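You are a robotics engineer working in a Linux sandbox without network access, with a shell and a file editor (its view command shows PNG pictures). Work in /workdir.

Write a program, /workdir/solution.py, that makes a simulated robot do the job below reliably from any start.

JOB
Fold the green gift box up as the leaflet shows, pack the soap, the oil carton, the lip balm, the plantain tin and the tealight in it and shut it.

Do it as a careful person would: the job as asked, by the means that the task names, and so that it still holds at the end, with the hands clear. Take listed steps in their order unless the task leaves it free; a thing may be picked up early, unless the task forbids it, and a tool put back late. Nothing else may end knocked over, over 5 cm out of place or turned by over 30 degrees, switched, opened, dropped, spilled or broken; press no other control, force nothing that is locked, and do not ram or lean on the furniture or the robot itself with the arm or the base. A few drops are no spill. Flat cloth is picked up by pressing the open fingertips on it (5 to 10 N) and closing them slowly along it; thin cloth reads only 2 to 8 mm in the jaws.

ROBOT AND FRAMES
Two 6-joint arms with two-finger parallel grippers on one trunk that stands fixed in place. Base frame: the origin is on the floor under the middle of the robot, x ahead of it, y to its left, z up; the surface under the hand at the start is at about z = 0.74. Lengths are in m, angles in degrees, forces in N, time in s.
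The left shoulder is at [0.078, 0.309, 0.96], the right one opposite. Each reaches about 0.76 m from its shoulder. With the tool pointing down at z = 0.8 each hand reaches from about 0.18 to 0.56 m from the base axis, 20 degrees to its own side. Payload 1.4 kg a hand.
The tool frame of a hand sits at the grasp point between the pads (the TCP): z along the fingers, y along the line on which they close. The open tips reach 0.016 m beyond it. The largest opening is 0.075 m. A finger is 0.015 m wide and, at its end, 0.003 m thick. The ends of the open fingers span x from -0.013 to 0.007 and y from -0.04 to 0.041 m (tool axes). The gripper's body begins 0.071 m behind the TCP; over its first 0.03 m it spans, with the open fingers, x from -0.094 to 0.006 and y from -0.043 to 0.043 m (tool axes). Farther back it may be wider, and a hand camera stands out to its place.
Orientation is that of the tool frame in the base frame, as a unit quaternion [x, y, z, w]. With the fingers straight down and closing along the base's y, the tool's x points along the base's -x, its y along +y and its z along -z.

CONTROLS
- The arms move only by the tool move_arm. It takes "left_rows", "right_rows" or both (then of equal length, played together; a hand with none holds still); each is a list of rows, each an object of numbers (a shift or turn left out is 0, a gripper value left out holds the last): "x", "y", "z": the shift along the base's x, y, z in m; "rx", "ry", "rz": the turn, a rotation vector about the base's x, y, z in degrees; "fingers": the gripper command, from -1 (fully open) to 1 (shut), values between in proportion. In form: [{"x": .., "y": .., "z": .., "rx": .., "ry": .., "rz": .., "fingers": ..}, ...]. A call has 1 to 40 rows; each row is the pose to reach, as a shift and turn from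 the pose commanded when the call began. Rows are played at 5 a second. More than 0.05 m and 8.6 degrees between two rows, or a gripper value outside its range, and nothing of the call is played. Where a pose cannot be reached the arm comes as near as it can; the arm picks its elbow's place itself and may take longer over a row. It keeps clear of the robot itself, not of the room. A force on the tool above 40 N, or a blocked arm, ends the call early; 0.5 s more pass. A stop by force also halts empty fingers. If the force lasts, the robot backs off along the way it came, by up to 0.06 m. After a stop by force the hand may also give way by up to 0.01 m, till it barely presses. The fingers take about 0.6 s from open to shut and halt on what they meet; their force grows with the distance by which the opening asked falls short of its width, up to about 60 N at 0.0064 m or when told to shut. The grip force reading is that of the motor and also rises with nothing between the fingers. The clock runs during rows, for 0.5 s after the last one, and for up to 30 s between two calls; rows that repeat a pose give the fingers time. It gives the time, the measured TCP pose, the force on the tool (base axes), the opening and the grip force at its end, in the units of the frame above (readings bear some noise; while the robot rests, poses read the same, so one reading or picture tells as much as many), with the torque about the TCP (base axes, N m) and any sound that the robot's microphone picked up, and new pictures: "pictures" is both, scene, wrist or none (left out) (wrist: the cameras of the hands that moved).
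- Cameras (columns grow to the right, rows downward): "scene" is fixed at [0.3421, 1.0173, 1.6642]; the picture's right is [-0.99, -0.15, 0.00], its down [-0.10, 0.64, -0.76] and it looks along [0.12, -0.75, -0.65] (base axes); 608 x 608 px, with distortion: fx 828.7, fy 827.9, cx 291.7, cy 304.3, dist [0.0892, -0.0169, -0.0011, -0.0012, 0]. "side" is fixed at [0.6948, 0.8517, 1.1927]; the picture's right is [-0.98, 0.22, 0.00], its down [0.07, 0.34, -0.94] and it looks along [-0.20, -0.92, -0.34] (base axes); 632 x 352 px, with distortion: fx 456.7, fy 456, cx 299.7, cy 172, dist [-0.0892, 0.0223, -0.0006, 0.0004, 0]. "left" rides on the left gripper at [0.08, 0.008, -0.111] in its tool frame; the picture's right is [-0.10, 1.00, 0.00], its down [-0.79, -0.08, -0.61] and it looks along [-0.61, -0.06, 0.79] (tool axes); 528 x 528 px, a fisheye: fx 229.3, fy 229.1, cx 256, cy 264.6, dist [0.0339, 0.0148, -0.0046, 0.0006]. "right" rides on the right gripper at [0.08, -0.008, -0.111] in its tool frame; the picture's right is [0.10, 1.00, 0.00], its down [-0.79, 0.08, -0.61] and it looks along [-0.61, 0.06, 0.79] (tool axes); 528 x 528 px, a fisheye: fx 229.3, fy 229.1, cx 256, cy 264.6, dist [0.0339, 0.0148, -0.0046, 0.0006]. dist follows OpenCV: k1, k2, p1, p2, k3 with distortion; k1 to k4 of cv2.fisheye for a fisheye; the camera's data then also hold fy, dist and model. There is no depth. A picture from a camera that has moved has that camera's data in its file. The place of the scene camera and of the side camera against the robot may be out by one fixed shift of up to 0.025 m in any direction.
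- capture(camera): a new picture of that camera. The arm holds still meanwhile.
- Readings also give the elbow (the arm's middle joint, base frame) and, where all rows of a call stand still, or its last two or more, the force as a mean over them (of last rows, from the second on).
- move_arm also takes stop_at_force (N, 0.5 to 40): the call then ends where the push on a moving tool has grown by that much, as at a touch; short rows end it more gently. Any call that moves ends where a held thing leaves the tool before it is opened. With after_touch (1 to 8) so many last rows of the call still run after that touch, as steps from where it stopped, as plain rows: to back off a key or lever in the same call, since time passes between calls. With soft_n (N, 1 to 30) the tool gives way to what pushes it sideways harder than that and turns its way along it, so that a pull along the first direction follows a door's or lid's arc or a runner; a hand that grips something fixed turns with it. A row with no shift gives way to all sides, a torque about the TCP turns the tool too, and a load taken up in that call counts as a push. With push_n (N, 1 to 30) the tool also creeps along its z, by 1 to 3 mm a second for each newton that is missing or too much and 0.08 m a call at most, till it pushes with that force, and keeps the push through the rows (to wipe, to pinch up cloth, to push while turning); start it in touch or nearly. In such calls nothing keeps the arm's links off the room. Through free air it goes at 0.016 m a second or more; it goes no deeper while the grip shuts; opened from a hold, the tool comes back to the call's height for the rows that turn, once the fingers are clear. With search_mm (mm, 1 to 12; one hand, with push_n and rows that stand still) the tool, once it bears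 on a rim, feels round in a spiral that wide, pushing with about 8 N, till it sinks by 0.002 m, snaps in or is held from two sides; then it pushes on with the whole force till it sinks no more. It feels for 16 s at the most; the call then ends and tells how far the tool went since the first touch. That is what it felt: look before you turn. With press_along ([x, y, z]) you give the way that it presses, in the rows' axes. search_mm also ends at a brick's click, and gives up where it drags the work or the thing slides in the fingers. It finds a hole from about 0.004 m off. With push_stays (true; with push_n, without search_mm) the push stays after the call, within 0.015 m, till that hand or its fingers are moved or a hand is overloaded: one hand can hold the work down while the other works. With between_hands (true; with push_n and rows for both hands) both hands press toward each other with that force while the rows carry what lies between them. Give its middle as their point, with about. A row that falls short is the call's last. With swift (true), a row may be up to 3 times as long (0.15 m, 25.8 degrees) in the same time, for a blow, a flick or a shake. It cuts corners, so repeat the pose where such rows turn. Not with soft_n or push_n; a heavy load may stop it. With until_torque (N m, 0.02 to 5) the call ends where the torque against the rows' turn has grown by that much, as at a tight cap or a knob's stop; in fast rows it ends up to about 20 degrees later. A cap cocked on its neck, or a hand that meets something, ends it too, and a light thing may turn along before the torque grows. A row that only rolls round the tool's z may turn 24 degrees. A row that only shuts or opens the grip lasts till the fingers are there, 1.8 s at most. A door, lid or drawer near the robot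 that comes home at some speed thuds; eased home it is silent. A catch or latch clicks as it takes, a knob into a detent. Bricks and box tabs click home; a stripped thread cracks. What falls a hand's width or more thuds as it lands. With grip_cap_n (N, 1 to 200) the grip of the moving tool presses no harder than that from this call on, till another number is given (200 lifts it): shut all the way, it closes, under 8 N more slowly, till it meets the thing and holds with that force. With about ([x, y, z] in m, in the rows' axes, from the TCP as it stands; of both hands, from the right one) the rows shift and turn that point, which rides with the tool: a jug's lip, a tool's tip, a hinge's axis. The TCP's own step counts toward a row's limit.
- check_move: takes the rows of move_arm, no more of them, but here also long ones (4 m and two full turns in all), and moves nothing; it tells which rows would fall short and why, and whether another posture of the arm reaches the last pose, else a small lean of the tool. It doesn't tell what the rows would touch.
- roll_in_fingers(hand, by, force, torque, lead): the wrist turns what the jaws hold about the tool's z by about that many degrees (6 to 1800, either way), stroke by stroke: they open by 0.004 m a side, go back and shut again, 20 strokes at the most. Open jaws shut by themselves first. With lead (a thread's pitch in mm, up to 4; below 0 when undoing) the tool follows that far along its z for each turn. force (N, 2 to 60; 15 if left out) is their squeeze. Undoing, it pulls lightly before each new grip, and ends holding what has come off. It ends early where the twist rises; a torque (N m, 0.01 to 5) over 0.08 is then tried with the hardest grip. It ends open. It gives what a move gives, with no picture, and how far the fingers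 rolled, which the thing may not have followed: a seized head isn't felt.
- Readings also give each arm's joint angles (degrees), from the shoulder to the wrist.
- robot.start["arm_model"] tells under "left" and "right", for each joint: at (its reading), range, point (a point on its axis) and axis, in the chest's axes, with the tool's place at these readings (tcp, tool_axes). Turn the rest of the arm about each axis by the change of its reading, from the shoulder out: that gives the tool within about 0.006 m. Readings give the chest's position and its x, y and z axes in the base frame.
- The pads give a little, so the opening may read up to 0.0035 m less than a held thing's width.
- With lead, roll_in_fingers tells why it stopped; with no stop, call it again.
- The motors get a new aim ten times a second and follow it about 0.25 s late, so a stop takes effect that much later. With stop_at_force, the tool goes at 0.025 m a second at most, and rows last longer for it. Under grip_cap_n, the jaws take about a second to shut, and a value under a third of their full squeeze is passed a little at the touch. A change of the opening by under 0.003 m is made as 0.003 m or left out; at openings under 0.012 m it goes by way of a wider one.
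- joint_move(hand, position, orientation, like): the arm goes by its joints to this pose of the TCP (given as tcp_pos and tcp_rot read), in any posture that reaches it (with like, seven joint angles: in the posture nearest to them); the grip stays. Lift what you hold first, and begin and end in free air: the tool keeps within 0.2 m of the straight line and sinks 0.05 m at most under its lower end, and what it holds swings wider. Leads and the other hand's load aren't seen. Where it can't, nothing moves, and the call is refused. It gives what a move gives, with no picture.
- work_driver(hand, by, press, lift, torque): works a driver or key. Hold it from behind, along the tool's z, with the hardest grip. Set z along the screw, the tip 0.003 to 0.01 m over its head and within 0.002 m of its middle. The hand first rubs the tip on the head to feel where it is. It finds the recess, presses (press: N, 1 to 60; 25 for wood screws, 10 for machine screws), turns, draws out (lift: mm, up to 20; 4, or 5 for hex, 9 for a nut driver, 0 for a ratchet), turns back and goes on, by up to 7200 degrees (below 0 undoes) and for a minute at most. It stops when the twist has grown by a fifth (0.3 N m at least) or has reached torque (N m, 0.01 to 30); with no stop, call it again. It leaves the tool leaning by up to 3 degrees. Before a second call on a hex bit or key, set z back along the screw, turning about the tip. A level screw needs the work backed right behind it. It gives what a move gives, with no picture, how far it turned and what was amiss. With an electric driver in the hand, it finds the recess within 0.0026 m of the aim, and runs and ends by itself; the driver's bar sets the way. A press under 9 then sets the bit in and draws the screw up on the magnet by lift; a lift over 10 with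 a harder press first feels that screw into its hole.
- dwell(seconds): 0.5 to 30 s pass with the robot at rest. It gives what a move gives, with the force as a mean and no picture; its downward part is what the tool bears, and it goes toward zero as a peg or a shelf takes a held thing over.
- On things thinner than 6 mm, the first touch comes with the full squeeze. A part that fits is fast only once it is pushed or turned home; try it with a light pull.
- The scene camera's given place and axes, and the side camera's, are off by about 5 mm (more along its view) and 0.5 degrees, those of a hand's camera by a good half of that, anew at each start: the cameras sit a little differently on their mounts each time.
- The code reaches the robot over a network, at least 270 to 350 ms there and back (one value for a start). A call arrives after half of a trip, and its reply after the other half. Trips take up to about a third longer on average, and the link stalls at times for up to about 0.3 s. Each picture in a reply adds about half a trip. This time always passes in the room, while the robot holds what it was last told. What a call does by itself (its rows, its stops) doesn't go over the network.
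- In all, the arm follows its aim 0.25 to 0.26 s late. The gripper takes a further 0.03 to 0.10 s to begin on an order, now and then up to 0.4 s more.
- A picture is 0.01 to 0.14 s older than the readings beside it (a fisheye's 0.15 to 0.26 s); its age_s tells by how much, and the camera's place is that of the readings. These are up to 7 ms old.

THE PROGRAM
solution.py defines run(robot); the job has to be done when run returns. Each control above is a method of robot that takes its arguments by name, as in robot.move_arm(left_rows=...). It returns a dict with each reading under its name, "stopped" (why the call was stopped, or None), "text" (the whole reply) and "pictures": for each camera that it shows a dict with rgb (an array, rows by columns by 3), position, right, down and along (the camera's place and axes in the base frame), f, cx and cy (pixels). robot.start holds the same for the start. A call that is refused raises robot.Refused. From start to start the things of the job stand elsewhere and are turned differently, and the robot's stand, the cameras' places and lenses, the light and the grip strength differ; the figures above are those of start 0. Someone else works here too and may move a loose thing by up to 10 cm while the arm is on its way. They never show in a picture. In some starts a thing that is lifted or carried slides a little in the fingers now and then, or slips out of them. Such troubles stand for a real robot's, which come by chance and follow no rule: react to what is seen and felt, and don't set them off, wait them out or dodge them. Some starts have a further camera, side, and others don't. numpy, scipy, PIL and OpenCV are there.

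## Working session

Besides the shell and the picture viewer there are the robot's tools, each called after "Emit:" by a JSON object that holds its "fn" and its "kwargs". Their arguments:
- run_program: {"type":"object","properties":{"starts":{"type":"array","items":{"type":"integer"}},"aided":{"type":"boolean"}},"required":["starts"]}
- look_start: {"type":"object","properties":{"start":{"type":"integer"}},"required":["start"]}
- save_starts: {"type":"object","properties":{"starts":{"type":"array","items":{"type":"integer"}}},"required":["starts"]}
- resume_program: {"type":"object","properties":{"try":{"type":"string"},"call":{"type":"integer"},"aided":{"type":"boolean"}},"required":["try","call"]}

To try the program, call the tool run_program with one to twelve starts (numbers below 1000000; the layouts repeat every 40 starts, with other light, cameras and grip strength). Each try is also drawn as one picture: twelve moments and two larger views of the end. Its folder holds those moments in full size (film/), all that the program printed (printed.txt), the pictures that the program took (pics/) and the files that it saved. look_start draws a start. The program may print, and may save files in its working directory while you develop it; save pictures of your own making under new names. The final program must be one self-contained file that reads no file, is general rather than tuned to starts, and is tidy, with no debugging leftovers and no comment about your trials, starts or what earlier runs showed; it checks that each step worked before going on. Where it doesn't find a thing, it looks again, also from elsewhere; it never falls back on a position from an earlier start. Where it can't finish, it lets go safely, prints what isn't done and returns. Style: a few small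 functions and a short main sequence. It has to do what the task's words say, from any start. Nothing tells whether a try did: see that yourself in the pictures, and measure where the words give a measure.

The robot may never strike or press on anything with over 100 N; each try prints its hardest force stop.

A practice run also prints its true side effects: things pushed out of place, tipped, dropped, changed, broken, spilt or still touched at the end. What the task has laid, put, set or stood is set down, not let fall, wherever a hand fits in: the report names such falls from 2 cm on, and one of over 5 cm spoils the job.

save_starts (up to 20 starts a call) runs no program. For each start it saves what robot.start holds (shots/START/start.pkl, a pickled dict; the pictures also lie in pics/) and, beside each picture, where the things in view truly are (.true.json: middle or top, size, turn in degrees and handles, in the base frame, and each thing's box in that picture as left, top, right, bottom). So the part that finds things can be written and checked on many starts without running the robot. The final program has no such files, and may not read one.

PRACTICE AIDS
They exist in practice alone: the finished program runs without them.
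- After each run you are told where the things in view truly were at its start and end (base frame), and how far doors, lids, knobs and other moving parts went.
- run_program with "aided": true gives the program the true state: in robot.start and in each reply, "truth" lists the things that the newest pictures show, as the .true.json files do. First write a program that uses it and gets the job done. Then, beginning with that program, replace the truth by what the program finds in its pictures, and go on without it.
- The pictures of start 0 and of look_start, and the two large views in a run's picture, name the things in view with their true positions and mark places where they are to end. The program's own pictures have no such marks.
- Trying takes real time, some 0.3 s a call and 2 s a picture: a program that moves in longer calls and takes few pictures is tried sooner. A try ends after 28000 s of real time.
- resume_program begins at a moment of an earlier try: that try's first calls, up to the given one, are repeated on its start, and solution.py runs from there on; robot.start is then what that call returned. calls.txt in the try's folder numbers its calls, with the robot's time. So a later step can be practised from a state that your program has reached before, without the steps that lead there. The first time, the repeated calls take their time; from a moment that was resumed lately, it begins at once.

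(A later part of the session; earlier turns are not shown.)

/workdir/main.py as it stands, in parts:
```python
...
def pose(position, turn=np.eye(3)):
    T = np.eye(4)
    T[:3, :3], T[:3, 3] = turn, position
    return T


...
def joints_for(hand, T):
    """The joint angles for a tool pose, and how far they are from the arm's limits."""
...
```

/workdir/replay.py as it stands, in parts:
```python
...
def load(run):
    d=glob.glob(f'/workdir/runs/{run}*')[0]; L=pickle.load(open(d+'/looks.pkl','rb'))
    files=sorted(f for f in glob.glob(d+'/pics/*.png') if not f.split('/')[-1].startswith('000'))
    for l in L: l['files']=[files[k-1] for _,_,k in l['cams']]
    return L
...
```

```bash
cd /workdir; cat src/6_pack.py src/7_main.py; cat dev.py lg.py; cat solution.py; ls runs | tail -3
```

```text
# ---------------------------------------------------------------- packing

GRIP = 15


def things_to_pack():
    """Each with its colour, its length, width and height, and its place in the box."""
    return [Thing("soap", "yellow", (70, 44, 21), (48, 17)),
            Thing("oil carton", "purple", (84, 23, 22), (42, -31)),
            Thing("lip balm", "pink", (74, 23, 22), (-46, -31)),
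            Thing("plantain tin", "blue", (40, 40, 19), (-63, 17)),
            Thing("tealight", "yellow", (38, 38, 17), (-15, 17))]


def notice(thing, views, floor=0):
    """Updates a thing's place from the best of some pictures, if one shows it. Near hand cameras count most."""
    seen = [(fit - picture.fisheye * (np.linalg.norm(camera[:2, 3] - spot[:2]) / 1200 - 0.2), fit, spot)
            for picture, camera in views for fit, spot in thing.sightings(picture, camera, floor)]
    seen = [entry for entry in seen if min(entry[:2]) > 0.6]
    if seen:
        thing.spot = max(seen, key=lambda entry: entry[0])[2]
    return bool(seen)


def search(cell, things):
    """Looks for things, from more places if need be."""
    for x, y in ((280, 450), (380, 300), (420, 480), (360, 120)):
        cell.park()
        views = []
        for hand, arm in cell.arms.items():
            arm.travel(Way(pose([x, -y * hand, 960], rz(-30 * hand) @ DOWN), OPEN))
            views += cell.look(arm)
            arm.park()
        things = [thing for thing in things if not notice(thing, views)]
        if not things:
            return
    raise Failed(f"the {things[0].name} is nowhere to be seen")


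def grip_at(spot, sway):
    """Ways that have the pads round a thing at a spot, some height above it."""
    at = in_plane(on_table(*spot), (0, 0), 90, -1, sway)
    return lambda height, width: Way(at(0, 11 + height, 0, width, 0).pose @ pose([0, 0, 8]), width)


def best_grip(cell, thing, goal):
    """The hand, the turn of the grip on the thing and the tool's sway that suit both its place and its goal."""
    turns = range(0, 360, 20) if thing.round else (0, 180)
    options = [Option(hand, [grip_at(spot, sway)(height, thing.width + room_) for height in (0, 70)
                             for spot, room_ in ((thing.spot + [0, 0, turn], 20), (goal, 8))],
                      0.3 * abs(sway) + 0.03 * abs((thing.spot[2] + turn - goal[2] + 180) % 360 - 180), (turn, sway))
               for hand, turn, sway in product(NAME, turns, range(-30, 31, 10))]
    found = ranked(options, obstacles(cell, [thing.name])) or ranked(options)
    return found[0][1] if found else None


def holding(arm, thing):
    return abs(arm.width() - thing.width + 1) < 5


def take(cell, thing, goal):
    """Picks a thing up. Returns the arm and the tool's sway."""
    for _ in range(6):
        option, planned = best_grip(cell, thing, goal), thing.spot
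        if not option:
            raise Failed(f"the {thing.name} is out of reach")
        arm, (turn, sway), wide = cell.arms[option.hand], option.style, thing.width + 20
        cell.arms[-arm.hand].park()
        arm.travel(grip_at(planned + [0, 0, turn], sway)(65, OPEN))
        if not notice(thing, cell.look(arm)[1:]):
            search(cell, [thing])
            continue
        turned = 0 if thing.round else (thing.spot[2] - planned[2] + 90) % 180 - 90
        if np.linalg.norm((thing.spot - planned)[:2]) > 20 or abs(turned) > 15:
            continue
        at = grip_at([*thing.spot[:2], planned[2] + turn + turned], sway)
        arm.move(at(50, wide), at(28, wide), step=12)
        arm.settle()
        arm.move(at(0, wide), step=8)
        arm.settle()
        arm.move(at(0, thing.width), at(0, 0), wait=2, cap=GRIP)
        arm.move(at(30, 0), step=10, cap=GRIP)
        if holding(arm, thing):
            return arm, sway
        arm.move(at(0, 0), at(0, wide), at(40, wide), step=10, cap=GRIP)
    raise Failed(f"the {thing.name} cannot be picked up")


def bring(cell, thing, goal, floor):
    """Carries a thing to the spot that goal gives, sets it down and looks where it is."""
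    arm, sway = take(cell, thing, goal())
    arm.travel(grip_at(goal(), sway)(70, 0), cap=GRIP)
    cell.look(arm)
    at, wide = grip_at(goal(), sway), thing.width + 9
    if holding(arm, thing):
        arm.move(at(floor + 28, 0), step=12, cap=GRIP)
        arm.settle(2, cap=GRIP)
        arm.move(at(floor - 1, 0), step=6, wait=1, cap=GRIP)
        arm.settle(cap=GRIP)
        arm.move(at(floor - 1, wide), at(floor + 26, wide), at(70, wide), step=10, cap=GRIP)
    arm.move(at(70, OPEN))
    if not notice(thing, cell.look(arm)[1:], floor):
        search(cell, [thing])


def distance(A, B):
    return np.linalg.norm(A[:, None, :2] - B[:, :2], axis=2).min()


def clear_way(cell, stations):
    """Sets aside the things that the blank would meet on its way through some spots."""
    def in_the_way(thing, spot, margin):
        return distance(thing.rim(spot), swept) < margin - 25 or distance(thing.rim(spot), stays) < margin

    route = [cell.spot, *stations]
    swept = np.vstack([carry(on_table(*spot), EDGE) for a, b in zip(route, route[1:]) for spot in np.linspace(a, b, 6)])
    stays = np.vstack([carry(on_table(*spot), EDGE) for spot in stations])
    ys = [thing.spot[1] for thing in cell.things]
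    grid = np.mgrid[cell.table_edge + 60:550:15, min(ys) - 60:max(ys) + 30:15].reshape(2, -1).T
    for thing in sorted(cell.things, key=lambda thing: -abs(thing.spot[1])):
        for _ in attempts(f"the {thing.name} is in the way", 3, lambda: not in_the_way(thing, thing.spot, 28)):
            others = np.vstack([other.rim() for other in cell.things if other is not thing])
            spots = (np.array([x, y, yaw]) for x, y in sorted(grid, key=lambda p: np.hypot(*(p - thing.spot[:2])))
                     for yaw in (thing.spot[2], 0))
            free = next((spot for spot in spots if not in_the_way(thing, spot, 42)
                         and distance(thing.rim(spot), others) > 28 and best_grip(cell, thing, spot)), None)
            if free is None:
                break
            bring(cell, thing, lambda: free, 0)


def is_packed(cell, thing):
    u, v, _ = carry(np.linalg.inv(cell.box()), thing.rim()).T
    return abs(u).max() < 99 and -66 < v.min() and v.max() < 56


def pack(cell, thing):
    def slot():
        return np.array([*carry(cell.box(), [*thing.slot, 0])[:2], cell.spot[2]])

    for _ in attempts(f"the {thing.name} is not in the box", 4, lambda: is_packed(cell, thing)):
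        bring(cell, thing, slot, CARD)
    cell.things.remove(thing)


# ---------------------------------------------------------------- shutting

def shut(cell):
    pass


# ---------------------------------------------------------------- the job

def survey(cell):
    """Finds the blank and the things, and from them how far the table surely reaches."""
    cell.park()
    for _ in range(2):
        cell.look()
    things = things_to_pack()
    search(cell, things)
    cell.things = things
    cell.table_edge = min(cell.edges()[:, 0].min() + 12, *(thing.spot[0] - 25 for thing in things))


def stations(cell):
    """Where the box has to lie for its near side, for its ears, and in the end, wholly on the table."""
    return [np.array([max(x, cell.table_edge + least), 0, 0]) for x, least in ((420, 105), (370, 25), (400, 108))]


def raise_sides(cell):
    for_near_side, for_ears, _ = stations(cell)
    found = strokes(cell, "near side")
    if cell.spot[0] < 400 and (not found or found[0][0] < 8):
        crease(cell, "far side", 74)
        slide(cell, for_near_side)
    crease(cell, "near side", 74)
    slide(cell, for_ears)
    crease(cell, "far side", 74)


def turn_ears(cell):
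    slide(cell, stations(cell)[1])
    for name in ("far front ear", "near front ear", "far back ear", "near back ear"):
        turn_ear(cell, name)


def fold_front(cell):
    crease(cell, "top", 76)
    crease(cell, "front", 17)
    lock_front(cell)


def fold_lid(cell):
    crease(cell, "far wing", 82)
    slide(cell, stations(cell)[2])
    crease(cell, "near wing", 82)
    crease(cell, "flap", 52, most=108)
    raise_back(cell)


def run(robot):
    cell = Cell(robot)
    survey(cell)
    clear_way(cell, stations(cell))
    raise_sides(cell)
    turn_ears(cell)
    fold_front(cell)
    fold_lid(cell)
    for thing in list(cell.things):
        pack(cell, thing)
    shut(cell)
"""development hooks round main.py: log, snapshots"""
import main as M, numpy as np, sys, pickle, glob, copy, traceback, time, cv2
np.set_printoptions(precision=1,suppress=True,linewidth=220)
TRUE={'front wall':'front','wall top':'top','inner wall':'inner','back wall':'back','lid':'lid','lid flap':'flap'}
for s,n in (('left','far'),('right','near')): TRUE.update({s+' side':n+' side',s+' front ear':n+' front ear',s+' back ear':n+' back ear',s+' lid wing':n+' wing'})
SHORT={n:(''.join(w[0] for w in n.split()) if ' ' in n else n) for n in TRUE.values()}
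class G: n=0; ang={}; box=np.zeros(3); tilt=0; things={}; shown={}; sbox=np.zeros(3); snaps={}; looks=[]; t0=time.time()
def say(*a): open('log.txt','a').write(' '.join(str(x) for x in a)+'\n')
def I(v): return '('+' '.join('%.0f'%x for x in v)+')'
def truth(r):
    for t in r.get('truth',[]):
        n=t['name'].replace('green gift box','').strip()
        if n in TRUE and 'now' in t: G.ang[TRUE[n]]=t['now']
        elif n=='': G.box=np.array([t['centre'][0]*1e3,t['centre'][1]*1e3,t['yaw']%360-180]); G.tilt=t['tilt']
        elif 'centre' in t: G.things[n]=t
def where():
    f=sys._getframe(2); out=[]
    while f:
        if f.f_code.co_filename.endswith(('main.py','solution.py','exp.py')) and f.f_code.co_name not in ('play','call','capture','run'): out.append(f.f_code.co_name)
        f=f.f_back
    return '<'.join(out[:2])
def changes():
    o=''
    if (abs(G.box-G.sbox)>[1.5,1.5,.8]).any(): o+=' box'+I(G.box); G.sbox=G.box
    if G.tilt>1: o+=' tilt%.0f'%G.tilt
    for k,v in G.ang.items():
        if abs(v-G.shown.get(k,0))>2: o+=' %s=%.0f'%(SHORT[k],v); G.shown[k]=v
    return o
_call=M.Cell.call
def call(c,control,**a):
    r=_call(c,control,**a); G.n+=1; truth(r)
    if control=='move_arm':
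        arm=c.arms[M.LEFT if 'left_rows' in a else M.RIGHT]; tip=M.carry(np.linalg.inv(c.box())@arm.where(),M.TIP)
        ex=' '.join(l for l in r['text'].split('\n') if l.startswith('heard'))+(' STOP '+r['stopped'][:45] if r['stopped'] else '')+(' REACH '+r['text'][r['text'].index('out of reach')-60:][:160] if 'out of reach' in r['text'] else '')
        say('m',G.n,'t%d'%r['time'],where(),arm.name[0],I(tip),'e'+I(arm.miss(arm.way.pose)),'w%.0f'%arm.width(),'g%.0f'%r[arm.name+'_gripper_force'],changes(),ex)
    return r
M.Cell.call=call
def state(c):
    d={k:v for k,v in c.__dict__.items() if k not in ('robot','reply','arms')}
    return copy.deepcopy((d,{h:{k:v for k,v in a.__dict__.items() if k!='cell'} for h,a in c.arms.items()}))
def snap(c): G.snaps[G.n]=(c.reply['time'],c.reply['left_tcp_pos'],c.reply['right_tcp_pos'],state(c))
_look=M.Cell.look
def look(c,arm=None,*loose):
    before=state(c); out=_look(c,arm,*loose); inv=np.linalg.inv
    G.looks.append(dict(n=G.n,before=before,hand=arm and arm.hand,loose=loose,reply={k:v for k,v in c.reply.items() if k not in ('pictures','truth')},ang=dict(G.ang),box=G.box,cams=[G.cams[k] for k in ['scene']+([arm.name] if arm else [])]))
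    bad=' '.join('%s:%.0f/%.0f'%(SHORT[k],v,G.ang[k]) for k,v in c.angles.items() if k in G.ang and abs(v-G.ang[k])>3.5)
    say('L',G.n,where(),arm.name[0] if arm else '-',c.support,'d'+str(c.spot-G.box) if G.ang else I(c.spot),'err',arm.error if arm else '','BAD '+bad if bad else '',changes(),
        '' if G.ang else ' '.join('%s~%.0f'%(SHORT[k],c.angles[k]) for g in loose for k in g)); return out
M.Cell.look=look
_cap=M.Cell.capture; G.cams={}; G.npic=0
def capture(c,camera):
    p=_cap(c,camera); G.npic+=1; G.cams[camera]=({k:v for k,v in c.reply['pictures'][camera].items() if k!='rgb'},camera,G.npic); return p
M.Cell.capture=capture
_move=M.Arm.move
def move(a,*w,**k): _move(a,*w,**k); snap(a.cell)
M.Arm.move=move
def step(name):
    f=getattr(M,name)
    def g(c,*a,**k):
        say('>',name,*[getattr(x,'name',x) for x in a if not callable(x)][:1]); out=f(c,*a,**k); c.call('dwell',seconds=.5); snap(c)
        say('S',G.n,'t%d'%c.reply['time'],name,*[getattr(x,'name',x) for x in a][:1],'box'+I(G.box if G.ang else c.spot),' '.join('%s=%.0f'%(SHORT[k],v) for k,v in (G.ang or c.angles).items() if abs(v)>2)); return out
    setattr(M,name,g)
for n in ('survey','clear_way','crease','slide','turn_ear','lock_front','raise_back','pack','shut'): step(n)
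_notice=M.notice
def notice(t,views,floor=0):
    ok=_notice(t,views,floor); tr=G.things.get(t.name)
    say('N',t.name,ok,I(t.spot) if ok else '','true'+I([*np.array(tr['centre'])*1e3,(tr['yaw'])%180-90,tr['tilt']]) if tr else ''); return ok
M.notice=notice
_pair=M.best_pair
def best_pair(*a):
    s,w,h=_pair(*a); say('P',round(s) if w else None,w and (w.hand,np.round(w.style).tolist(),h.style[0])); return s,w,h
M.best_pair=best_pair
_stroke=M.stroke
def stroke(arm,name,at,lean,most):
    a=M.fold_of(arm.cell,name); _stroke(arm,name,at,lean,most); R=at(0,0,0,0).pose
    say('K',name,arm.name[0],'lean%d'%lean,'sway%.0f'%np.degrees(np.arccos(-R[2,2]+1e-9 if R[2,2]>0 else min(1,-R[2,2]))),'%.0f->%.0f'%(a,M.fold_of(arm.cell,name)))
M.stroke=stroke
def start(robot,fresh,resumed=None):
    truth(robot.start)
    try:
        if robot.start['time']==0: fresh(robot)
        else:
            for f in sorted(glob.glob('/workdir/runs/*/cell.pkl'))[::-1]:
                hit=[(n,v) for n,v in pickle.load(open(f,'rb')).items() if v[0]==robot.start['time'] and np.allclose([v[1],v[2]],[robot.start['left_tcp_pos'],robot.start['right_tcp_pos']],atol=3e-4)]
                if hit: break
            else: raise Exception('no snapshot')
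            G.n,(_,_,_,(d,arms))=hit[-1]; c=M.Cell.__new__(M.Cell); c.__dict__.update(d,robot=robot,reply=robot.start,arms={})
            for h,a in arms.items(): c.arms[h]=M.Arm.__new__(M.Arm); c.arms[h].__dict__.update(a,cell=c)
            say('resumed',f,G.n); resumed(c)
    except Exception: say('X',traceback.format_exc()[-420:].replace('\n','|'))
    finally: pickle.dump(G.snaps,open('cell.pkl','wb')); pickle.dump(G.looks,open('looks.pkl','wb')); say('wall',round(time.time()-G.t0))
"""lg.py REGEX [starts] [from-to]: lines of the newest run's logs"""
import sys,glob,re,os
n=os.environ.get("N") or sorted(glob.glob("/workdir/runs/*"))[-1].split("/")[-1][:3]
for d in sorted(glob.glob(f'/workdir/runs/{n}_*')):
    if len(sys.argv)>2 and sys.argv[2] and d.split('start')[-1] not in sys.argv[2].split(','): continue
    print('==',d[14:]); a,b=map(int,sys.argv[3].split('-')) if len(sys.argv)>3 else (0,9999); k=0
    for l in open(d+'/log.txt'):
        m=re.match(r'[mLS] (\d+)',l); k=int(m.group(1)) if m else k
        if re.search(sys.argv[1],l) and a<=k<=b: print(re.sub(r'\s+',' ',l).replace('[ ','[').replace(' ]',']')[:int(os.environ.get('W',170))])
import sys; sys.path.insert(0,'/workdir')
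import dev, main as M, numpy as np
def run(robot): dev.start(robot,M.run)
071_start23
071_start28
071_start34
```

```bash
cd /workdir; cat src/2_vision.py; ls start0 start0/pics; cat /tmp/t2.py
```

```text
# ---------------------------------------------------------------- pictures

class Picture:
    """A camera's picture with its lens. Points and rays are in the camera's frame."""

    def __init__(self, data):
        u, _, vt = np.linalg.svd(np.c_[data["right"], data["down"], data["along"]])
        self.pose = pose(1000 * np.array(data["position"]), u @ vt)
        self.focal, self.centre = np.array([data["f"], data["fy"]]), np.array([data["cx"], data["cy"]])
        self.dist, self.fisheye = np.array(data["dist"]), data["model"] == "fisheye"
        self.rgb = cv2.GaussianBlur(np.float32(data["rgb"]), (0, 0), 0.7)
        red, green, blue = self.rgb.transpose(2, 0, 1)
        self.value = self.rgb.max(2)
        self.green = (green - red) / (green + red + 20)
        self.card = np.float32((self.green > 0.06) & (green > blue)) - ((self.green < -0.05) & (self.value > 45))

    def bent(self, r):
        """How far from the picture's middle the lens puts what an ideal one puts at r."""
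        terms = self.dist[:4] if self.fisheye else self.dist[:2]
        return r * (1 + sum(k * r ** (2 * n + 2) for n, k in enumerate(terms)))

    def project(self, P):
        side = np.hypot(P[..., 0], P[..., 1]) + 1e-9
        r = self.bent(np.arctan2(side, P[..., 2]) if self.fisheye else side / P[..., 2])
        return self.centre + self.focal * P[..., :2] * (r / side)[..., None]

    def rays(self, pixels):
        flat = (pixels - self.centre) / self.focal
        seen = r = np.linalg.norm(flat, axis=-1, keepdims=True) + 1e-9
        for _ in range(12):
            r = r * seen / self.bent(r)
        off = r if self.fisheye else np.arctan(r)
        return np.concatenate([flat / seen * np.sin(off), np.cos(off)], -1)

    def pixels(self, stride):
        rows, columns = self.value.shape
        return np.mgrid[:columns:stride, :rows:stride].reshape(2, -1).T


def sample(layer, pixels):
    return map_coordinates(layer, [pixels[..., 1], pixels[..., 0]], order=1)


def slopes(function, x, scale):
    """A function's value and its derivatives; those with no scale are left out."""
    value = function(x)
    return value, np.array([(function(x + d) - value) / d.sum() if d.any() else 0 * value
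                            for d in np.diag(scale * 1e-3)]).T


def robust_step(miss, J, offset, weight, spread):
    """The step that takes the misses toward zero, heeding the prior and slighting outliers."""
    step = np.zeros(len(offset))
    for _ in range(5):
        w = 1 / (1 + ((miss + J @ step) / spread) ** 2) / 2.25
        info = J.T @ (J * w[:, None]) + weight
        step = -np.linalg.solve(info, J.T @ (w * miss) + weight @ offset)
    return step, info


FINGER_OUTLINE = np.array([
    [-36, 0, -30], [-31.1, 0, -22], [-27.3, 0, -16], [-23.6, 0, -10], [-20.3, 0, -5], [-17.1, 0, 0],
    [-12.9, 0, 5], [-7.6, 0, 11], [-5, 0.3, 15.4], [6, 3.6, 8], [6, 5.1, 0], [6, 6.9, -10],
    [6, 8.9, -16], [6, 11.4, -22], [6, 14.8, -30], [6, 18.1, -38]])


def camera_mount(picture, stated, width):
    """The pose of a hand's camera in the tool's frame, from the outline of the fingers it sees."""
    def outline(x):
        view = np.linalg.inv(stated @ nudge(x))
        return np.array([picture.project(carry(view, (FINGER_OUTLINE + [0, width / 2, 0]) * [1, g, 1]))
                         for g in (1, -1)])

    light = np.log(picture.value + 60)
    x, scale = np.zeros(6), np.array([3, 3, 3, 0.3, 0.3, 0.3])
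    for reach in (18, 12, 8, 5, 3, 2, 2):
        pixels = outline(x)
        normal = np.gradient(pixels, axis=1)[..., ::-1] * [[[1, -1]], [[-1, 1]]]
        normal = (normal / np.linalg.norm(normal, axis=-1, keepdims=True)).reshape(-1, 2)
        pixels, s = pixels.reshape(-1, 2), np.arange(-reach, reach + 0.01, 0.1)
        outside, inside, deep = (sample(light, pixels[:, None] + (s + d)[:, None] * normal[:, None])
                                 for d in (1, -1, -2))
        rise = outside - inside - 0.5 * np.maximum(deep - 4.9, 0)
        found, ok = pixels + s[rise.argmax(1), None] * normal, rise.max(1) > 0.15
        miss, J = slopes(lambda x: ((outline(x).reshape(-1, 2) - found) * normal).sum(1)[ok], x, scale)
        x = x + robust_step(miss, J, x, np.diag((3 * scale) ** -2), max(reach / 5, 0.4))[0]
    return stated @ nudge(x)


def render(poses, panels, rays, behind=None):
    """How far each ray goes to the given panels, and whether it ends on a green face there."""
    depth, green = behind or (np.full(len(rays), np.inf), np.zeros(len(rays), bool))
    for k in panels:
        normals = BOUNDS[k][:, :3] @ poses[k, :3, :3].T
        slope = np.float32(normals) @ rays.T + np.float32(1e-9)
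        t = np.float32(BOUNDS[k][:, 3] + normals @ poses[k, :3, 3])[:, None] / slope
        entry = np.where(slope < 0, t, 0)
        near = entry.max(0)
        hit = (near > 0) & (near < depth) & (near < np.where(slope > 0, t, np.inf).min(0))
        depth, green = np.where(hit, near, depth), np.where(hit, entry[:2].max(0) == near, green)
    return depth, green


def green_edges(picture, poses, panels):
    """The edge points at which the picture should turn from green to card edge or table."""
    pick = np.isin(EDGE_PANEL, panels)
    owner, points = EDGE_PANEL[pick], EDGE[pick]
    up, out = poses[owner, :3, 2], np.einsum("nij,nj->ni", poses[owner, :3, :3], EDGE_NORMAL[pick])
    points = points + np.outer((place(poses, owner, points) * up).sum(1) < 0, [0, 0, CARD])
    X = place(poses, owner, points)
    pixels = picture.project(X)
    normal = (picture.project(X + 0.1 * np.cross(up, out)) - pixels)[:, ::-1] * [1, -1]
    normal *= np.sign(((picture.project(X + 0.1 * out) - pixels) * normal).sum(1))[:, None]
    normal /= np.linalg.norm(normal, axis=1)[:, None] + 1e-12
    distance = np.linalg.norm(X, axis=1)
    ok = (pixels > 5).all(1) & (pixels < np.array(picture.value.shape[::-1]) - 5).all(1)
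    ok &= X[:, 2] > 0.42 * distance
    for offset, expected in ((-2.5, True), (1, False), (3, False)):
        depth, green = render(poses, range(len(PANELS)), np.float32(picture.rays(pixels + offset * normal)))
        ok &= (green == expected) & (depth > 0.9 * distance)
    return points[ok], owner[ok], pixels[ok], normal[ok]


def nearest_edges(picture, pixels, normal, reach):
    """Where the green ends along each normal, if it does within reach."""
    s = np.arange(-reach - 2.5, reach + 2.6, 0.5)
    path = pixels[:, None] + s[:, None] * normal[:, None]
    G, card = sample(picture.green, path), sample(picture.card, path)
    ends = (G[:, 4:-6] > 0.02) & (G[:, 5:-5] <= 0.02) & (card[:, :-10] > 0.5) & (card[:, 10:] < -0.5)
    i, k = np.arange(len(pixels)), np.where(ends, abs(s[4:-6]), np.inf).argmin(1)
    inside, outside = G[i, k + 4], G[i, k + 5]
    return ends[i, k], pixels + (s[k + 4] + 0.5 * (inside - 0.02) / (inside - outside + 1e-9))[:, None] * normal


def fit_edges(pictures, model, prior, cov, start, free, panels, reaches):
    """Fits the free parameters to the green edges. The model gives the panels' poses in each camera's frame.

    Each of reaches is one round: how many pixels off the edges may be in each picture.
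    Returns the parameters, their covariance and, for each picture, how many edge points it bears out.
    """
    x, weight = start, np.linalg.inv(cov)
    for round_ in reaches:
        found = []
        for picture, poses, reach in zip(pictures, model(x), round_):
            points, owner, pixels, normal = green_edges(picture, poses, panels)
            ok, ends = nearest_edges(picture, pixels, normal, reach)
            found.append((picture, points[ok], owner[ok], ends[ok], normal[ok]))

        def misses(x):
            return [((picture.project(place(poses, owner, points)) - ends) * normal).sum(1)
                    for poses, (picture, points, owner, ends, normal) in zip(model(x), found)]

        miss, J = slopes(lambda x: np.concatenate(misses(x)), x, np.isin(range(len(x)), free))
        spread = np.concatenate([np.full(len(entry[1]), reach / 4) for entry, reach in zip(found, round_)])
        step, info = robust_step(miss, J, x - prior, weight, spread)
        x = x + step
    return x, np.linalg.inv(info), [int((abs(miss) < 1).sum()) for miss in misses(x)]


def best_angles(pictures, views, angles, choices):
    """Of the choices for some panels' angles, the one whose look the pictures match best."""
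    moving = with_children(choices[0])
    still = [k for k in INDEX.values() if k not in moving]
    options = np.array([panel_poses({**angles, **choice}) for choice in choices])
    pick = np.isin(EDGE_PANEL, moving)
    swept = np.concatenate([place(poses, EDGE_PANEL[pick], EDGE[pick]) for poses in options[::3]])
    scores = np.zeros(len(choices))
    for picture, view in zip(pictures, views):
        seen = picture.project(carry(view, swept)).clip(-500, 1100)
        region = cv2.fillConvexPoly(np.zeros(picture.value.shape, np.uint8), cv2.convexHull(np.int32(seen)), 1)
        pixels = picture.pixels(2)
        pixels = pixels[(region * picture.card)[pixels[:, 1], pixels[:, 0]] != 0]
        rays, card = np.float32(picture.rays(pixels)), picture.card[pixels[:, 1], pixels[:, 0]]
        behind = render(view @ options[0], still, rays)
        scores += [card @ render(view @ poses, moving, rays, behind)[1] for poses in options]
    return choices[scores.argmax()]


def best_place(picture, camera, angles, panels, guess):
    """The box's x, y and yaw, not far from a guess, at which its panels cover the most green."""
    def cover(options):
        seen = picture.project(np.array([carry(view @ on_table(*option), points) for option in options]))
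        return sample(card, seen).mean(1)

    grid = np.mgrid[-144:150:16, -270:175:16].reshape(2, -1).T
    owner, k = np.nonzero([(grid @ planes[2:, :2].T < planes[2:, 3]).all(1) & (k in panels)
                           for k, planes in enumerate(BOUNDS)])
    points = place(panel_poses(angles), owner, np.c_[grid[k], np.full(len(k), CARD / 2)])
    view, best, card = np.linalg.inv(camera), guess, cv2.GaussianBlur(picture.card, (0, 0), 2)
    for reach in ([135, 135, 32], [50, 50, 12], [20, 20, 5], [8, 8, 2]):
        options = best + np.mgrid[-1:1:7j, -1:1:7j, -1:1:7j].reshape(3, -1).T * reach
        best = options[cover(options).argmax()]
    return best


# Colours as log(red / green) and log(green / blue), less those of the table's wood.
COLOURS = {"wood": (0, 0), "grey": (-0.2, -0.3), "green": (-0.65, -0.1), "yellow": (-0.03, 0.4),
           "purple": (0.11, -0.8), "pink": (0.24, -0.48), "blue": (-0.5, -0.65)}


def patches(picture, colour):
    """The convex outlines of the patches of a colour."""
    hue = -np.diff(np.log(picture.rgb + 8), axis=2)
    hue -= np.median(hue[(hue[..., 0] > 0.15) & (hue[..., 1] > 0.2) & (picture.value > 70)], axis=0)
    nearest = np.argmin([((hue - centre) ** 2).sum(2) for centre in COLOURS.values()], axis=0)
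    mask = np.uint8((nearest == list(COLOURS).index(colour)) & (picture.value > 35))
    for clean in (cv2.MORPH_OPEN, cv2.MORPH_DILATE):
        mask = cv2.morphologyEx(mask, clean, np.ones((3, 3), np.uint8))
    outlines = cv2.findContours(mask, cv2.RETR_EXTERNAL, cv2.CHAIN_APPROX_SIMPLE)[0]
    return [cv2.convexHull(np.float32(outline)) for outline in outlines if cv2.contourArea(outline) > 70]


class Thing:
    """Something to pack: a carton, or a round thing if it is as long as wide. Its yaw is that of its length."""

    def __init__(self, name, colour, size, slot):
        self.name, self.colour, self.slot = name, colour, slot
        self.length, self.width, self.height = size
        self.round, self.spot = self.length == self.width, None
        shape = np.array([(cos(a), sin(a)) for a in range(0, 360, 15)])
        self.outline = (shape if self.round else np.clip(shape * 2 ** 0.5, -1, 1)) * size[:2] / 2

    def rim(self, spot=None, height=None):
        level = np.full(len(self.outline), self.height if height is None else height)
        return carry(on_table(*(self.spot if spot is None else spot)), np.c_[self.outline, level])

    def sightings(self, picture, camera, floor=0):
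        """Where the patches of its colour would put it, each with how well its outline fits there."""
        def fit(x):
            levels = [self.height] if self.round else [0, self.height]
            solid = np.concatenate([self.rim(x[:3], floor + level) for level in levels])
            hull = cv2.convexHull(np.float32(picture.project(carry(view, solid))))
            hull = np.float32(hull + (hull - hull.mean(0)) * x[3] / 100)
            shared = cv2.intersectConvexConvex(hull, patch)[0]
            return shared / (cv2.contourArea(hull) + cv2.contourArea(patch) - shared) - (x[3] / 50) ** 2

        view, found = np.linalg.inv(camera), []
        for patch in patches(picture, self.colour):
            ray = camera[:3, :3] @ picture.rays(np.array(cv2.minAreaRect(patch)[0]))
            level = TABLE + floor + self.height * (1 if self.round else 0.5)
            x, y, _ = camera[:3, 3] + ray * (level - camera[2, 3]) / ray[2]
            if ray[2] < -0.4 and 150 < x < 750 and abs(y) < 750:
                best = max((np.array([x, y, yaw, 0]) for yaw in range(-90, 90, 10)), key=fit)
                for step in (4, 4, 2, 2, 2, 1, 1, 1, 0.5, 0.5):
                    best = max(best + step * np.r_[np.zeros((1, 4)), np.eye(4), -np.eye(4)], key=fit)
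                found.append((fit(best), best[:3]))
        return found


start0:
pics

start0/pics:
000_left.json
000_left.png
000_right.json
000_right.png
000_scene.json
000_scene.png
000_side.json
000_side.png
import sys; sys.path.insert(0,'/workdir')
import main as M, numpy as np
np.set_printoptions(precision=1,suppress=True,linewidth=220)
def mk(spot,angles={},edge=0):
    c=M.Cell.__new__(M.Cell); c.spot=np.array(spot,float); c.angles={**dict.fromkeys(list(M.PANELS)[1:],0.),**angles}; c.things=[]; c.table_edge=edge; return c
def top(c,name,lean=45):
    f=M.strokes(c,name); return '%3.0f%s%+03d:%d'%(f[0][0],'lr'[f[0][1].hand>0],f[0][1].style[0][3],f[0][1].style[1]) if f else '   -   '
import json
LAY=[]
for s in range(40):
    T={}
    for c in ('scene','left','right','side'):
        try:
            for t in json.load(open(f'/workdir/shots/{s}/pics/000_{c}.true.json'))['things']: T[t['name']]=t
        except FileNotFoundError: pass
    LAY.append(T)
SPOT=[(T['green gift box']['centre'][0]*1e3,T['green gift box']['centre'][1]*1e3,T['green gift box']['yaw']%360-180) for T in LAY]
```

View /workdir/start0/pics/000_scene.png

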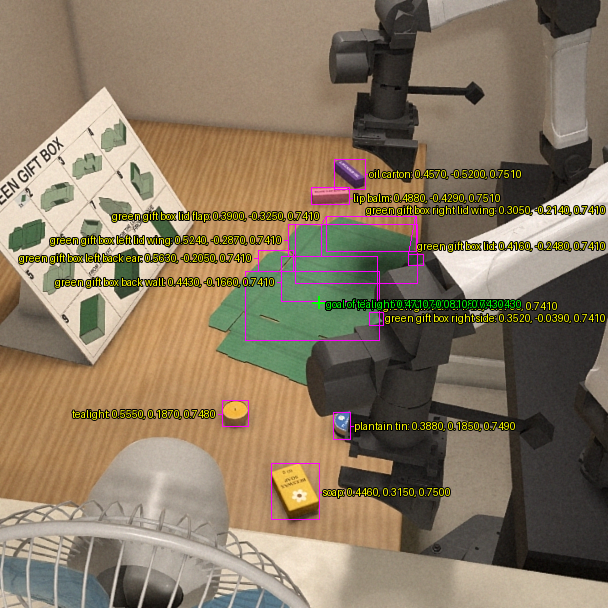

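```bash
cd /workdir; N=071 W=200 python3 lg.py '^[SKPX]' 34,28; ls v | tail -20; ls pics | head
```

```text
== 071_start28
S 13 t21 survey box(413 -29 -6) 
S 14 t23 clear_way [array([420, 0, 0]), array([370, 0, 0]), array([400, 0, 0])] box(413 -29 -6) 
K near side r lean45 sway20 -0->-0 
K near side r lean45 sway20 -0->20 
K near side r lean36 sway20 20->34 
K near side r lean36 sway20 34->63 
K near side r lean36 sway20 63->74 
K near side r lean36 sway20 73->77 
S 81 t148 crease near side box(428 -36 -6) ns=77 
S 94 t176 slide [370 0 0] box(366 1 0) ns=77 
K far side l lean45 sway20 0->4 
K far side r lean45 sway20 4->22 
K far side l lean45 sway10 22->59 
K far side l lean45 sway10 59->77 
S 151 t307 crease far side box(375 -16 2) ns=76 fbe=-5 fs=76 ffe=-5 
S 164 t329 slide [370 0 0] box(365 -2 0) ns=77 fbe=-5 fs=76 ffe=-5 
P 25 (-1, [1.0, 10.0, -4.0], (0, -180)) 
S 184 t388 turn_ear far front ear box(366 -2 0) ns=77 fbe=-5 fs=75 ffe=82 
P 19 (-1, [1.0, -10.0, 20.0], (50, -180)) 
S 203 t439 turn_ear near front ear box(365 -2 0) nfe=83 ns=77 fbe=-5 fs=75 ffe=82 
P 25 (1, [-1.0, -10.0, -5.0], (-50, 140)) 
X ^^^^^^^^^^^^^^^^^^^^^^^| File "/workdir/dev.py", line 55, in move| def move(a,*w,**k): _move(a,*w,**k); snap(a.cell)| ~~~~~^^^^^^^^^^| File "/workdir/main.py", line 556, in move| self.play(rows + ro
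== 071_start34
S 13 t22 survey box(405 19 -13) 
S 38 t65 clear_way [array([420, 0, 0]), array([370, 0, 0]), array([400, 0, 0])] box(405 19 -13) 
K near side r lean45 sway10 0->19 
K near side r lean45 sway20 20->40 
K near side r lean45 sway20 40->72 
K near side r lean45 sway20 72->78 
S 84 t158 crease near side box(409 10 -11) ns=77 
S 97 t184 slide [370 0 0] box(369 4 1) ns=77 
K far side l lean45 sway20 0->15 
K far side l lean45 sway10 14->35 
K far side l lean45 sway10 35->46 
K far side l lean45 sway0 46->73 
K far side l lean45 sway0 73->79 
S 162 t300 crease far side box(336 -4 2) ns=76 fs=78 
S 174 t321 slide [370 0 0] box(366 -2 0) ns=77 fs=78 
P 25 (-1, [1.0, 10.0, -1.0], (0, -180)) 
S 194 t379 turn_ear far front ear box(367 -1 0) ns=77 fs=77 ffe=82 
P 19 (-1, [1.0, -10.0, 21.0], (50, -180)) 
P 19 (-1, [1.0, -10.0, 20.0], (50, -180)) 
P 22 (-1, [1.0, -10.0, 20.0], (50, -180)) 
S 249 t526 turn_ear near front ear box(366 -1 0) nfe=86 ns=65 fs=76 ffe=82 
P 25 (1, [-1.0, -10.0, -2.0], (-50, 140)) 
S 268 t578 turn_ear far back ear box(365 -2 0) nfe=86 ns=65 fbe=82 fs=77 ffe=82 
P 18 (1, [-1.0, 10.0, 20.0], (50, 140)) 
P 18 (1, [-1.0, 10.0, 23.0], (50, 140)) 
S 305 t679 turn_ear near back ear box(364 -3 -1) nbe=86 nfe=85 ns=68 fbe=82 fs=77 ffe=82 
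K top l lean55 sway10 -0->-0 
K top l lean55 sway10 -0->-0 
K top l lean55 sway10 -0->-0 
K top l lean55 sway20 -0->6 
K top l lean55 sway10 6->11 
K top r lean46 sway10 11->47 
K top r lean46 sway10 47->77 
S 391 t869 crease top box(367 -18 -1) nbe=86 nfe=86 ns=69 top=57 inner=21 fbe=81 fs=77 ffe=82 
K front r lean46 sway10 -0->2 
K front r lean46 sway10 2->27 
S 416 t924 crease front box(372 4 -5) nbe=85 nfe=86 ns=69 top=58 front=29 inner=20 fbe=81 fs=77 ffe=82 
P 25 (-1, [0, -1, 0], (0, -55)) 
X self.play([(tool_at(self.hand, q + ahead), self.way.width)] * 2, cap)| ~~~~~~~~~^^^^^^^^^^^^^^^^^^^^^^^^^^^^^^^^^^^^^^^^^^^^^^^^^^^^^^^^^^^^| File "/workdir/main.py", line 593, in play| raise Blocke
a.png
a90.png
a94.png
```

```bash
cd /workdir; N=071 W=330 python3 lg.py 'REACH|STOP' | head -30; grep -n "out of reach" runs/071_start28/calls.txt | cut -c1-700 | head -3; ls runs/071_start28
```

```text
== 071_start15
m 61 t108 move<squash r (-108 9 10) e(20 -14 -3) w69 g3 box(528 48 -13) ns=17 STOP stopped in row 4 (right hand): the force on t 
m 98 t164 move<squash r (-83 -30 10) e(16 -14 -2) w68 g0 box(564 64 -14) STOP stopped in row 4 (right hand): the force on t 
== 071_start23
m 80 t149 settle<slide r (180 -115 24) e(-2 -1 -0) w2 g55 box(425 -2 2) REACH .8, 116.4] 
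== 071_start28
m 22 t41 move<prise r (-124 -0 4) e(5 -0 -2) w48 g8 STOP stopped in row 1 (right hand): the force on t 
m 42 t81 move<squash r (-104 -6 22) e(21 4 -15) w42 g6 box(430 -34 -6) ns=63 STOP stopped in row 13 (right hand): the force on 
m 102 t194 move<prise l (107 42 13) e(4 -2 8) w13 g0 fs=5 STOP stopped in row 9 (left hand): the held thing 
m 135 t274 move<stroke l (89 20 18) e(25 1 8) w33 g0 box(371 -6 2) fs=115 STOP stopped in row 2 (left hand): the force on th 
m 208 t450 move<pin l (-58 144 4) e(8 -4 -1) w0 g46 REACH 93.2, -1.1] 
== 071_start34
m 132 t250 move<squash l (93 -1 19) e(-17 0 -12) w46 g0 box(347 -1 1) fs=80 STOP stopped in row 9 (left hand): the force on th 
m 446 t976 settle<lock_front l (1 56 55) e(-1 -3 -41) w34 g0 inner=18 STOP stopped in row 2 (left hand): the force on th 
calls.txt
cell.pkl
film
film.png
log.txt
looks.pkl
pics
printed.txt
solution.py
```

```bash
cd /workdir; N=071 W=190 python3 lg.py '.' 34 305-420 | cut -c1-150
```

```text
== 071_start34
S 305 t679 turn_ear near back ear box(364 -3 -1) nbe=86 nfe=85 ns=68 fbe=82 fs=77 ffe=82 
> crease top 
m 306 t683 move<travel l (-25 128 69) e(5 0 1) w75 g0 
L 309 approach<crease l [163, 158] d[-0.8 -2.4 0.8] err [-0.3 0.3 -0.5 -0.1 0.1 0.4] BAD nbe:92/86 fbe:130/82 
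m 310 t689 move<prise l (-24 148 11) e(4 -2 2) w60 g0 
m 311 t690 settle<prise l (-17 146 14) e(-3 0 -1) w60 g0 
m 312 t693 move<prise l (-24 143 -1) e(4 -7 2) w60 g0 box(364 -5 -1) 
m 313 t700 move<prise l (-24 141 -1) e(4 -4 2) w55 g8 
m 314 t702 move<prise l (-27 126 15) e(7 1 8) w34 g0 
m 315 t705 move<stroke l (-21 150 28) e(1 -7 -2) w75 g0 
m 316 t706 move<stroke l (-15 129 77) e(-5 -1 -3) w75 g0 
L 319 stroke<crease l [160, 164] d[-0.2 -2.2 0.9] err [-0.1 0.4 -0.5 -0.1 0.2 0.4] BAD nbe:92/86 fbe:130/82 
K top l lean55 sway10 -0->-0 
m 320 t713 move<prise l (-24 148 11) e(4 -2 2) w60 g0 
m 321 t714 settle<prise l (-19 146 11) e(-1 0 2) w60 g0 
m 322 t718 move<prise l (-25 143 -2) e(5 -6 3) w60 g0 box(364 -7 0) 
m 323 t724 move<prise l (-24 140 -2) e(4 -4 3) w53 g7 
m 324 t727 move<prise l (-28 124 13) e(8 3 10) w29 g0 
m 325 t730 move<stroke l (-22 150 28) e(2 -6 -2) w75 g0 
m 326 t731 move<stroke l (-15 128 76) e(-5 0 -2) w75 g0 
L 329 stroke<crease l [175, 171] d[-0.5 -2.2 0.1] err [-0.1 0.5 -0.6 -0. 0.2 0.4] BAD nbe:92/86 fbe:130/81 
K top l lean55 sway10 -0->-0 
m 330 t737 move<prise l (-23 148 11) e(3 -2 1) w60 g0 
m 331 t738 settle<prise l (-21 145 12) e(1 1 1) w60 g0 
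m 332 t742 move<prise l (-25 143 -2) e(5 -6 3) w60 g0 
m 333 t748 move<prise l (-26 141 -2) e(6 -4 3) w54 g8 
m 334 t751 move<prise l (-34 127 14) e(14 0 9) w33 g0 
m 335 t753 move<stroke l (-22 150 28) e(2 -7 -2) w74 g0 box(362 -7 -1) 
m 336 t755 move<stroke l (-13 129 77) e(-7 -1 -3) w74 g0 
L 339 stroke<crease l [160, 165] d[-0.6 -2.7 0.6] err [-0.1 0.5 -0.6 0. 0.3 0.6] BAD nbe:92/86 fbe:130/81 
K top l lean55 sway10 -0->-0 
m 340 t761 move<travel l (-5 129 69) e(5 -1 1) w74 g0 
L 343 approach<crease l [158, 139] d[-0.5 -2.9 0.6] err [-0.3 0.3 -0.6 0.1 0.2 0.6] BAD nbe:92/86 fbe:130/81 
m 344 t767 move<prise l (-4 148 10) e(4 -3 2) w60 g0 
m 345 t768 settle<prise l (1 144 13) e(-1 2 -1) w60 g0 
m 346 t771 move<prise l (-5 143 -1) e(5 -7 3) w60 g0 
m 347 t777 move<prise l (-5 141 -2) e(4 -5 3) w56 g6 
m 348 t781 move<prise l (-8 127 15) e(8 -0 8) w35 g0 top=8 
m 349 t783 move<stroke l (-2 150 28) e(1 -7 -2) w74 g0 
m 350 t785 move<stroke l (6 128 78) e(-6 -0 -4) w74 g0 
L 353 stroke<crease l [165, 146] d[-0.6 -3. 0.7] err [0. 0.5 -0.7 0.1 0.3 0.5] BAD nbe:92/86 fbe:130/81 
K top l lean55 sway20 -0->6 
m 354 t790 move<travel l (-0 129 69) e(0 -1 1) w74 g0 
L 357 approach<crease l [158, 146] d[-0.7 -3.1 0.7] err [-0. 0.4 -0.8 0.1 0.2 0.6] BAD nbe:92/86 fbe:130/81 
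m 358 t796 move<prise l (-3 147 11) e(3 -1 1) w60 g0 
m 359 t797 settle<prise l (1 145 11) e(-1 1 1) w60 g0 
m 360 t801 move<prise l (-4 143 -2) e(4 -7 3) w60 g0 
m 361 t807 move<prise l (-4 141 -2) e(4 -4 3) w53 g6 
m 362 t810 move<prise l (-7 132 21) e(7 -5 2) w46 g8 top=39 inner=14 
m 363 t813 move<stroke l (-2 150 27) e(2 -7 -1) w75 g0 top=13 inner=0 
m 364 t814 move<stroke l (6 129 75) e(-6 -1 -1) w75 g0 
L 367 stroke<crease l [163, 149] d[-0.8 -3.1 0.8] err [0. 0.5 -0.7 0.1 0.2 0.6] BAD nbe:91/86 fbe:130/81 
K top l lean55 sway10 6->11 
m 368 t822 move<travel l (-82 460 205) e(2 2 -1) w75 g0 
m 369 t827 move<travel r (-23 128 71) e(3 0 -1) w75 g0 
L 372 approach<crease r [135, 147] d[-1.5 -2.2 0.7] err [0.2 -0.3 1.8 0. 1.8 0.5] BAD nbe:91/86 fbe:130/81 
m 373 t833 move<set_anchor r (-22 135 11) e(2 2 -0) w75 g0 
m 374 t834 settle<set_anchor r (-18 135 9) e(-2 2 2) w75 g0 
m 375 t836 move<set_anchor r (-21 133 -0) e(1 4 3) w75 g0 
m 376 t841 move<squash r (-23 112 19) e(3 -9 -13) w55 g11 top=67 inner=15 
m 377 t844 move<stroke r (-16 151 31) e(-4 -15 -5) w75 g0 box(363 -14 -1) top=33 
m 378 t845 move<stroke r (-13 146 80) e(-7 -18 -6) w75 g0 
L 381 stroke<crease r [105, 133] d[-1.3 -2.3 0.7] err [0.2 -0.3 1.7 -0. 1.8 0.7] BAD top:46/33 inner:0/15 nbe:91/86 fbe:130/81 
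K top r lean46 sway10 11->47 
m 382 t851 move<set_anchor r (-22 118 11) e(2 3 0) w75 g0 box(365 -22 -1) top=29 
m 383 t853 settle<set_anchor r (-18 124 11) e(-2 -3 0) w75 g0 
m 384 t855 move<set_anchor r (-22 120 -1) e(2 1 4) w75 g0 
m 385 t859 move<squash r (-23 86 4) e(3 3 4) w13 g1 nfe=88 top=115 inner=42 ffe=88 
m 386 t863 move<stroke r (-16 133 30) e(-4 -12 -4) w75 g0 box(367 -18 -1) nfe=86 top=57 inner=21 ffe=82 
m 387 t864 move<stroke r (-13 146 81) e(-8 -18 -7) w75 g0 
L 390 stroke<crease r [110, 141] d[-1.7 -1.5 0.3] err [0.2 -0.2 1.8 -0.1 1.8 0.6] BAD top:76/57 inner:1/21 ns:73/69 nbe:91/86 fbe:130/81 
K top r lean46 sway10 47->77 
S 391 t869 crease top box(367 -18 -1) nbe=86 nfe=86 ns=69 top=57 inner=21 fbe=81 fs=77 ffe=82 
> crease front 
m 392 t871 move<travel r (-26 70 62) e(6 9 8) w75 g0 
L 395 approach<crease r [123, 180] d[-0.2 -2.7 0.] err [0.3 -0.3 1.6 -0.1 2. 0.5] BAD top:76/57 inner:1/21 nbe:91/86 fbe:130/81 
m 396 t877 move<set_anchor r (-27 95 9) e(7 1 2) w75 g0 box(368 -33 -1) top=44 inner=15 
m 397 t878 settle<set_anchor r (-19 97 11) e(-1 -1 -0) w75 g0 
m 398 t881 move<set_anchor r (-22 95 0) e(2 1 3) w75 g0 
m 399 t882 move<tip_front r (-22 88 1) e(2 -0 2) w60 g0 top=54 inner=20 
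m 400 t891 move<tip_front r (-25 70 18) e(6 7 5) w43 g10 nfe=100 top=91 front=46 inner=16 ffe=91 
m 401 t894 move<stroke r (-17 108 31) e(-3 -13 -5) w75 g0 box(370 5 -5) nfe=85 top=45 front=14 ffe=82 
m 402 t895 move<stroke r (-13 118 77) e(-8 -19 -7) w75 g0 
L 405 stroke<crease r [97, 174] d[-0.9 -2.4 0.6] err [0.1 -0.4 1.8 -0.1 1.9 0.8] BAD front:2/14 top:76/45 inner:1/17 nbe:91/85 fbe:130/81 
K front r lean46 sway10 -0->2 
m 406 t901 move<set_anchor r (-24 93 10) e(5 2 1) w75 g0 
m 407 t902 settle<set_anchor r (-18 95 11) e(-2 -0 0) w75 g0 
m 408 t905 move<set_anchor r (-21 93 0) e(1 2 3) w74 g0 
m 409 t907 move<tip_front r (-21 86 1) e(1 1 1) w60 g4 top=60 inner=20 
m 410 t915 move<tip_front r (-23 74 18) e(3 3 6) w46 g9 box(370 2 -5) nfe=98 top=74 front=64 inner=17 ffe=87 
m 411 t918 move<stroke r (-18 103 29) e(-3 -8 -3) w74 g0 box(372 4 -5) nfe=86 top=58 front=29 inner=20 ffe=82 
m 412 t919 move<stroke r (-13 117 76) e(-8 -18 -6) w74 g0 
L 415 stroke<crease r [108, 192] d[-1.5 -1.2 0.3] err [0.3 -0.2 1.8 -0.2 2. 0.7] BAD top:76/58 inner:2/20 nbe:91/85 fbe:130/81 
K front r lean46 sway10 2->27 
S 416 t924 crease front box(372 4 -5) nbe=85 nfe=86 ns=69 top=58 front=29 inner=20 fbe=81 fs=77 ffe=82 
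> lock_front 
m 417 t930 move<travel r (-56 -457 205) e(4 -3 -1) w74 g0 
P 25 (-1, [0, -1, 0], (0, -55)) 
m 418 t935 move<travel r (-12 -62 69) e(13 6 11) w0 g40 
```

```bash
cd /workdir; sed -n '386,389p' runs/071_start34/calls.txt | cut -c1-600; python3 - <<'E'
import pickle,numpy as np,sys
sys.path.insert(0,'/workdir'); import main as M
np.set_printoptions(precision=1,suppress=True,linewidth=200)
S=pickle.load(open('runs/071_start34/cell.pkl','rb')); L=pickle.load(open('runs/071_start34/looks.pkl','rb'))
for n in (386,387):
    t,lp,rp,(d,arms)=S[n]; a=arms[1]
    print(n,'read',np.array(rp)*1e3,'sent',a['sent'][:3,3],'way',a['way'].pose[:3,3],'lead',a['lead'],'adrift',a['adrift'])
    print(' q sent',M.joints_for(1,a['sent']),' q way',M.joints_for(1,a['way'].pose)[0]-a['error'])
for l in L:
    if l['n']==390: print(l['reply']['right_tcp_pos'],l['reply']['right_joint angles'])
    if l['n']==206 : print(l['reply']['text'])
E
```

```text
386 863.0 s move_arm
387 864.2 s move_arm
388 865.5 s dwell
389 865.9 s capture
386 read [337.3 120.4 790.1] sent [330.6 110.  778.8] way [337.6 101.9 781.2] lead [ 0.5  1.3 -0.9  0.7  0.6  0.7] adrift False
 q sent (array([52.9, 52.1, 75.7, 38.5, 91.2, 53.4]), np.float64(49.527306165497635))  q way [51.9 51.8 74.2 39.2 90.5 52.2]
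387 read [338.9 134.6 840.3] sent [329.1 118.5 826.4] way [337.7 111.9 829.4] lead [ 0.5  1.3 -0.9  0.7  0.6  0.7] adrift False
 q sent (array([55.5, 58.7, 50.9, 64.3, 96.9, 55.1]), np.float64(23.716552253436234))  q way [54.5 59.2 48.1 65.5 96.3 53.9]
[0.3301, 0.1184, 0.8331] [55.2, 57.2, 0.0, 52.4, 63.3, 96.3, 54.6]
```

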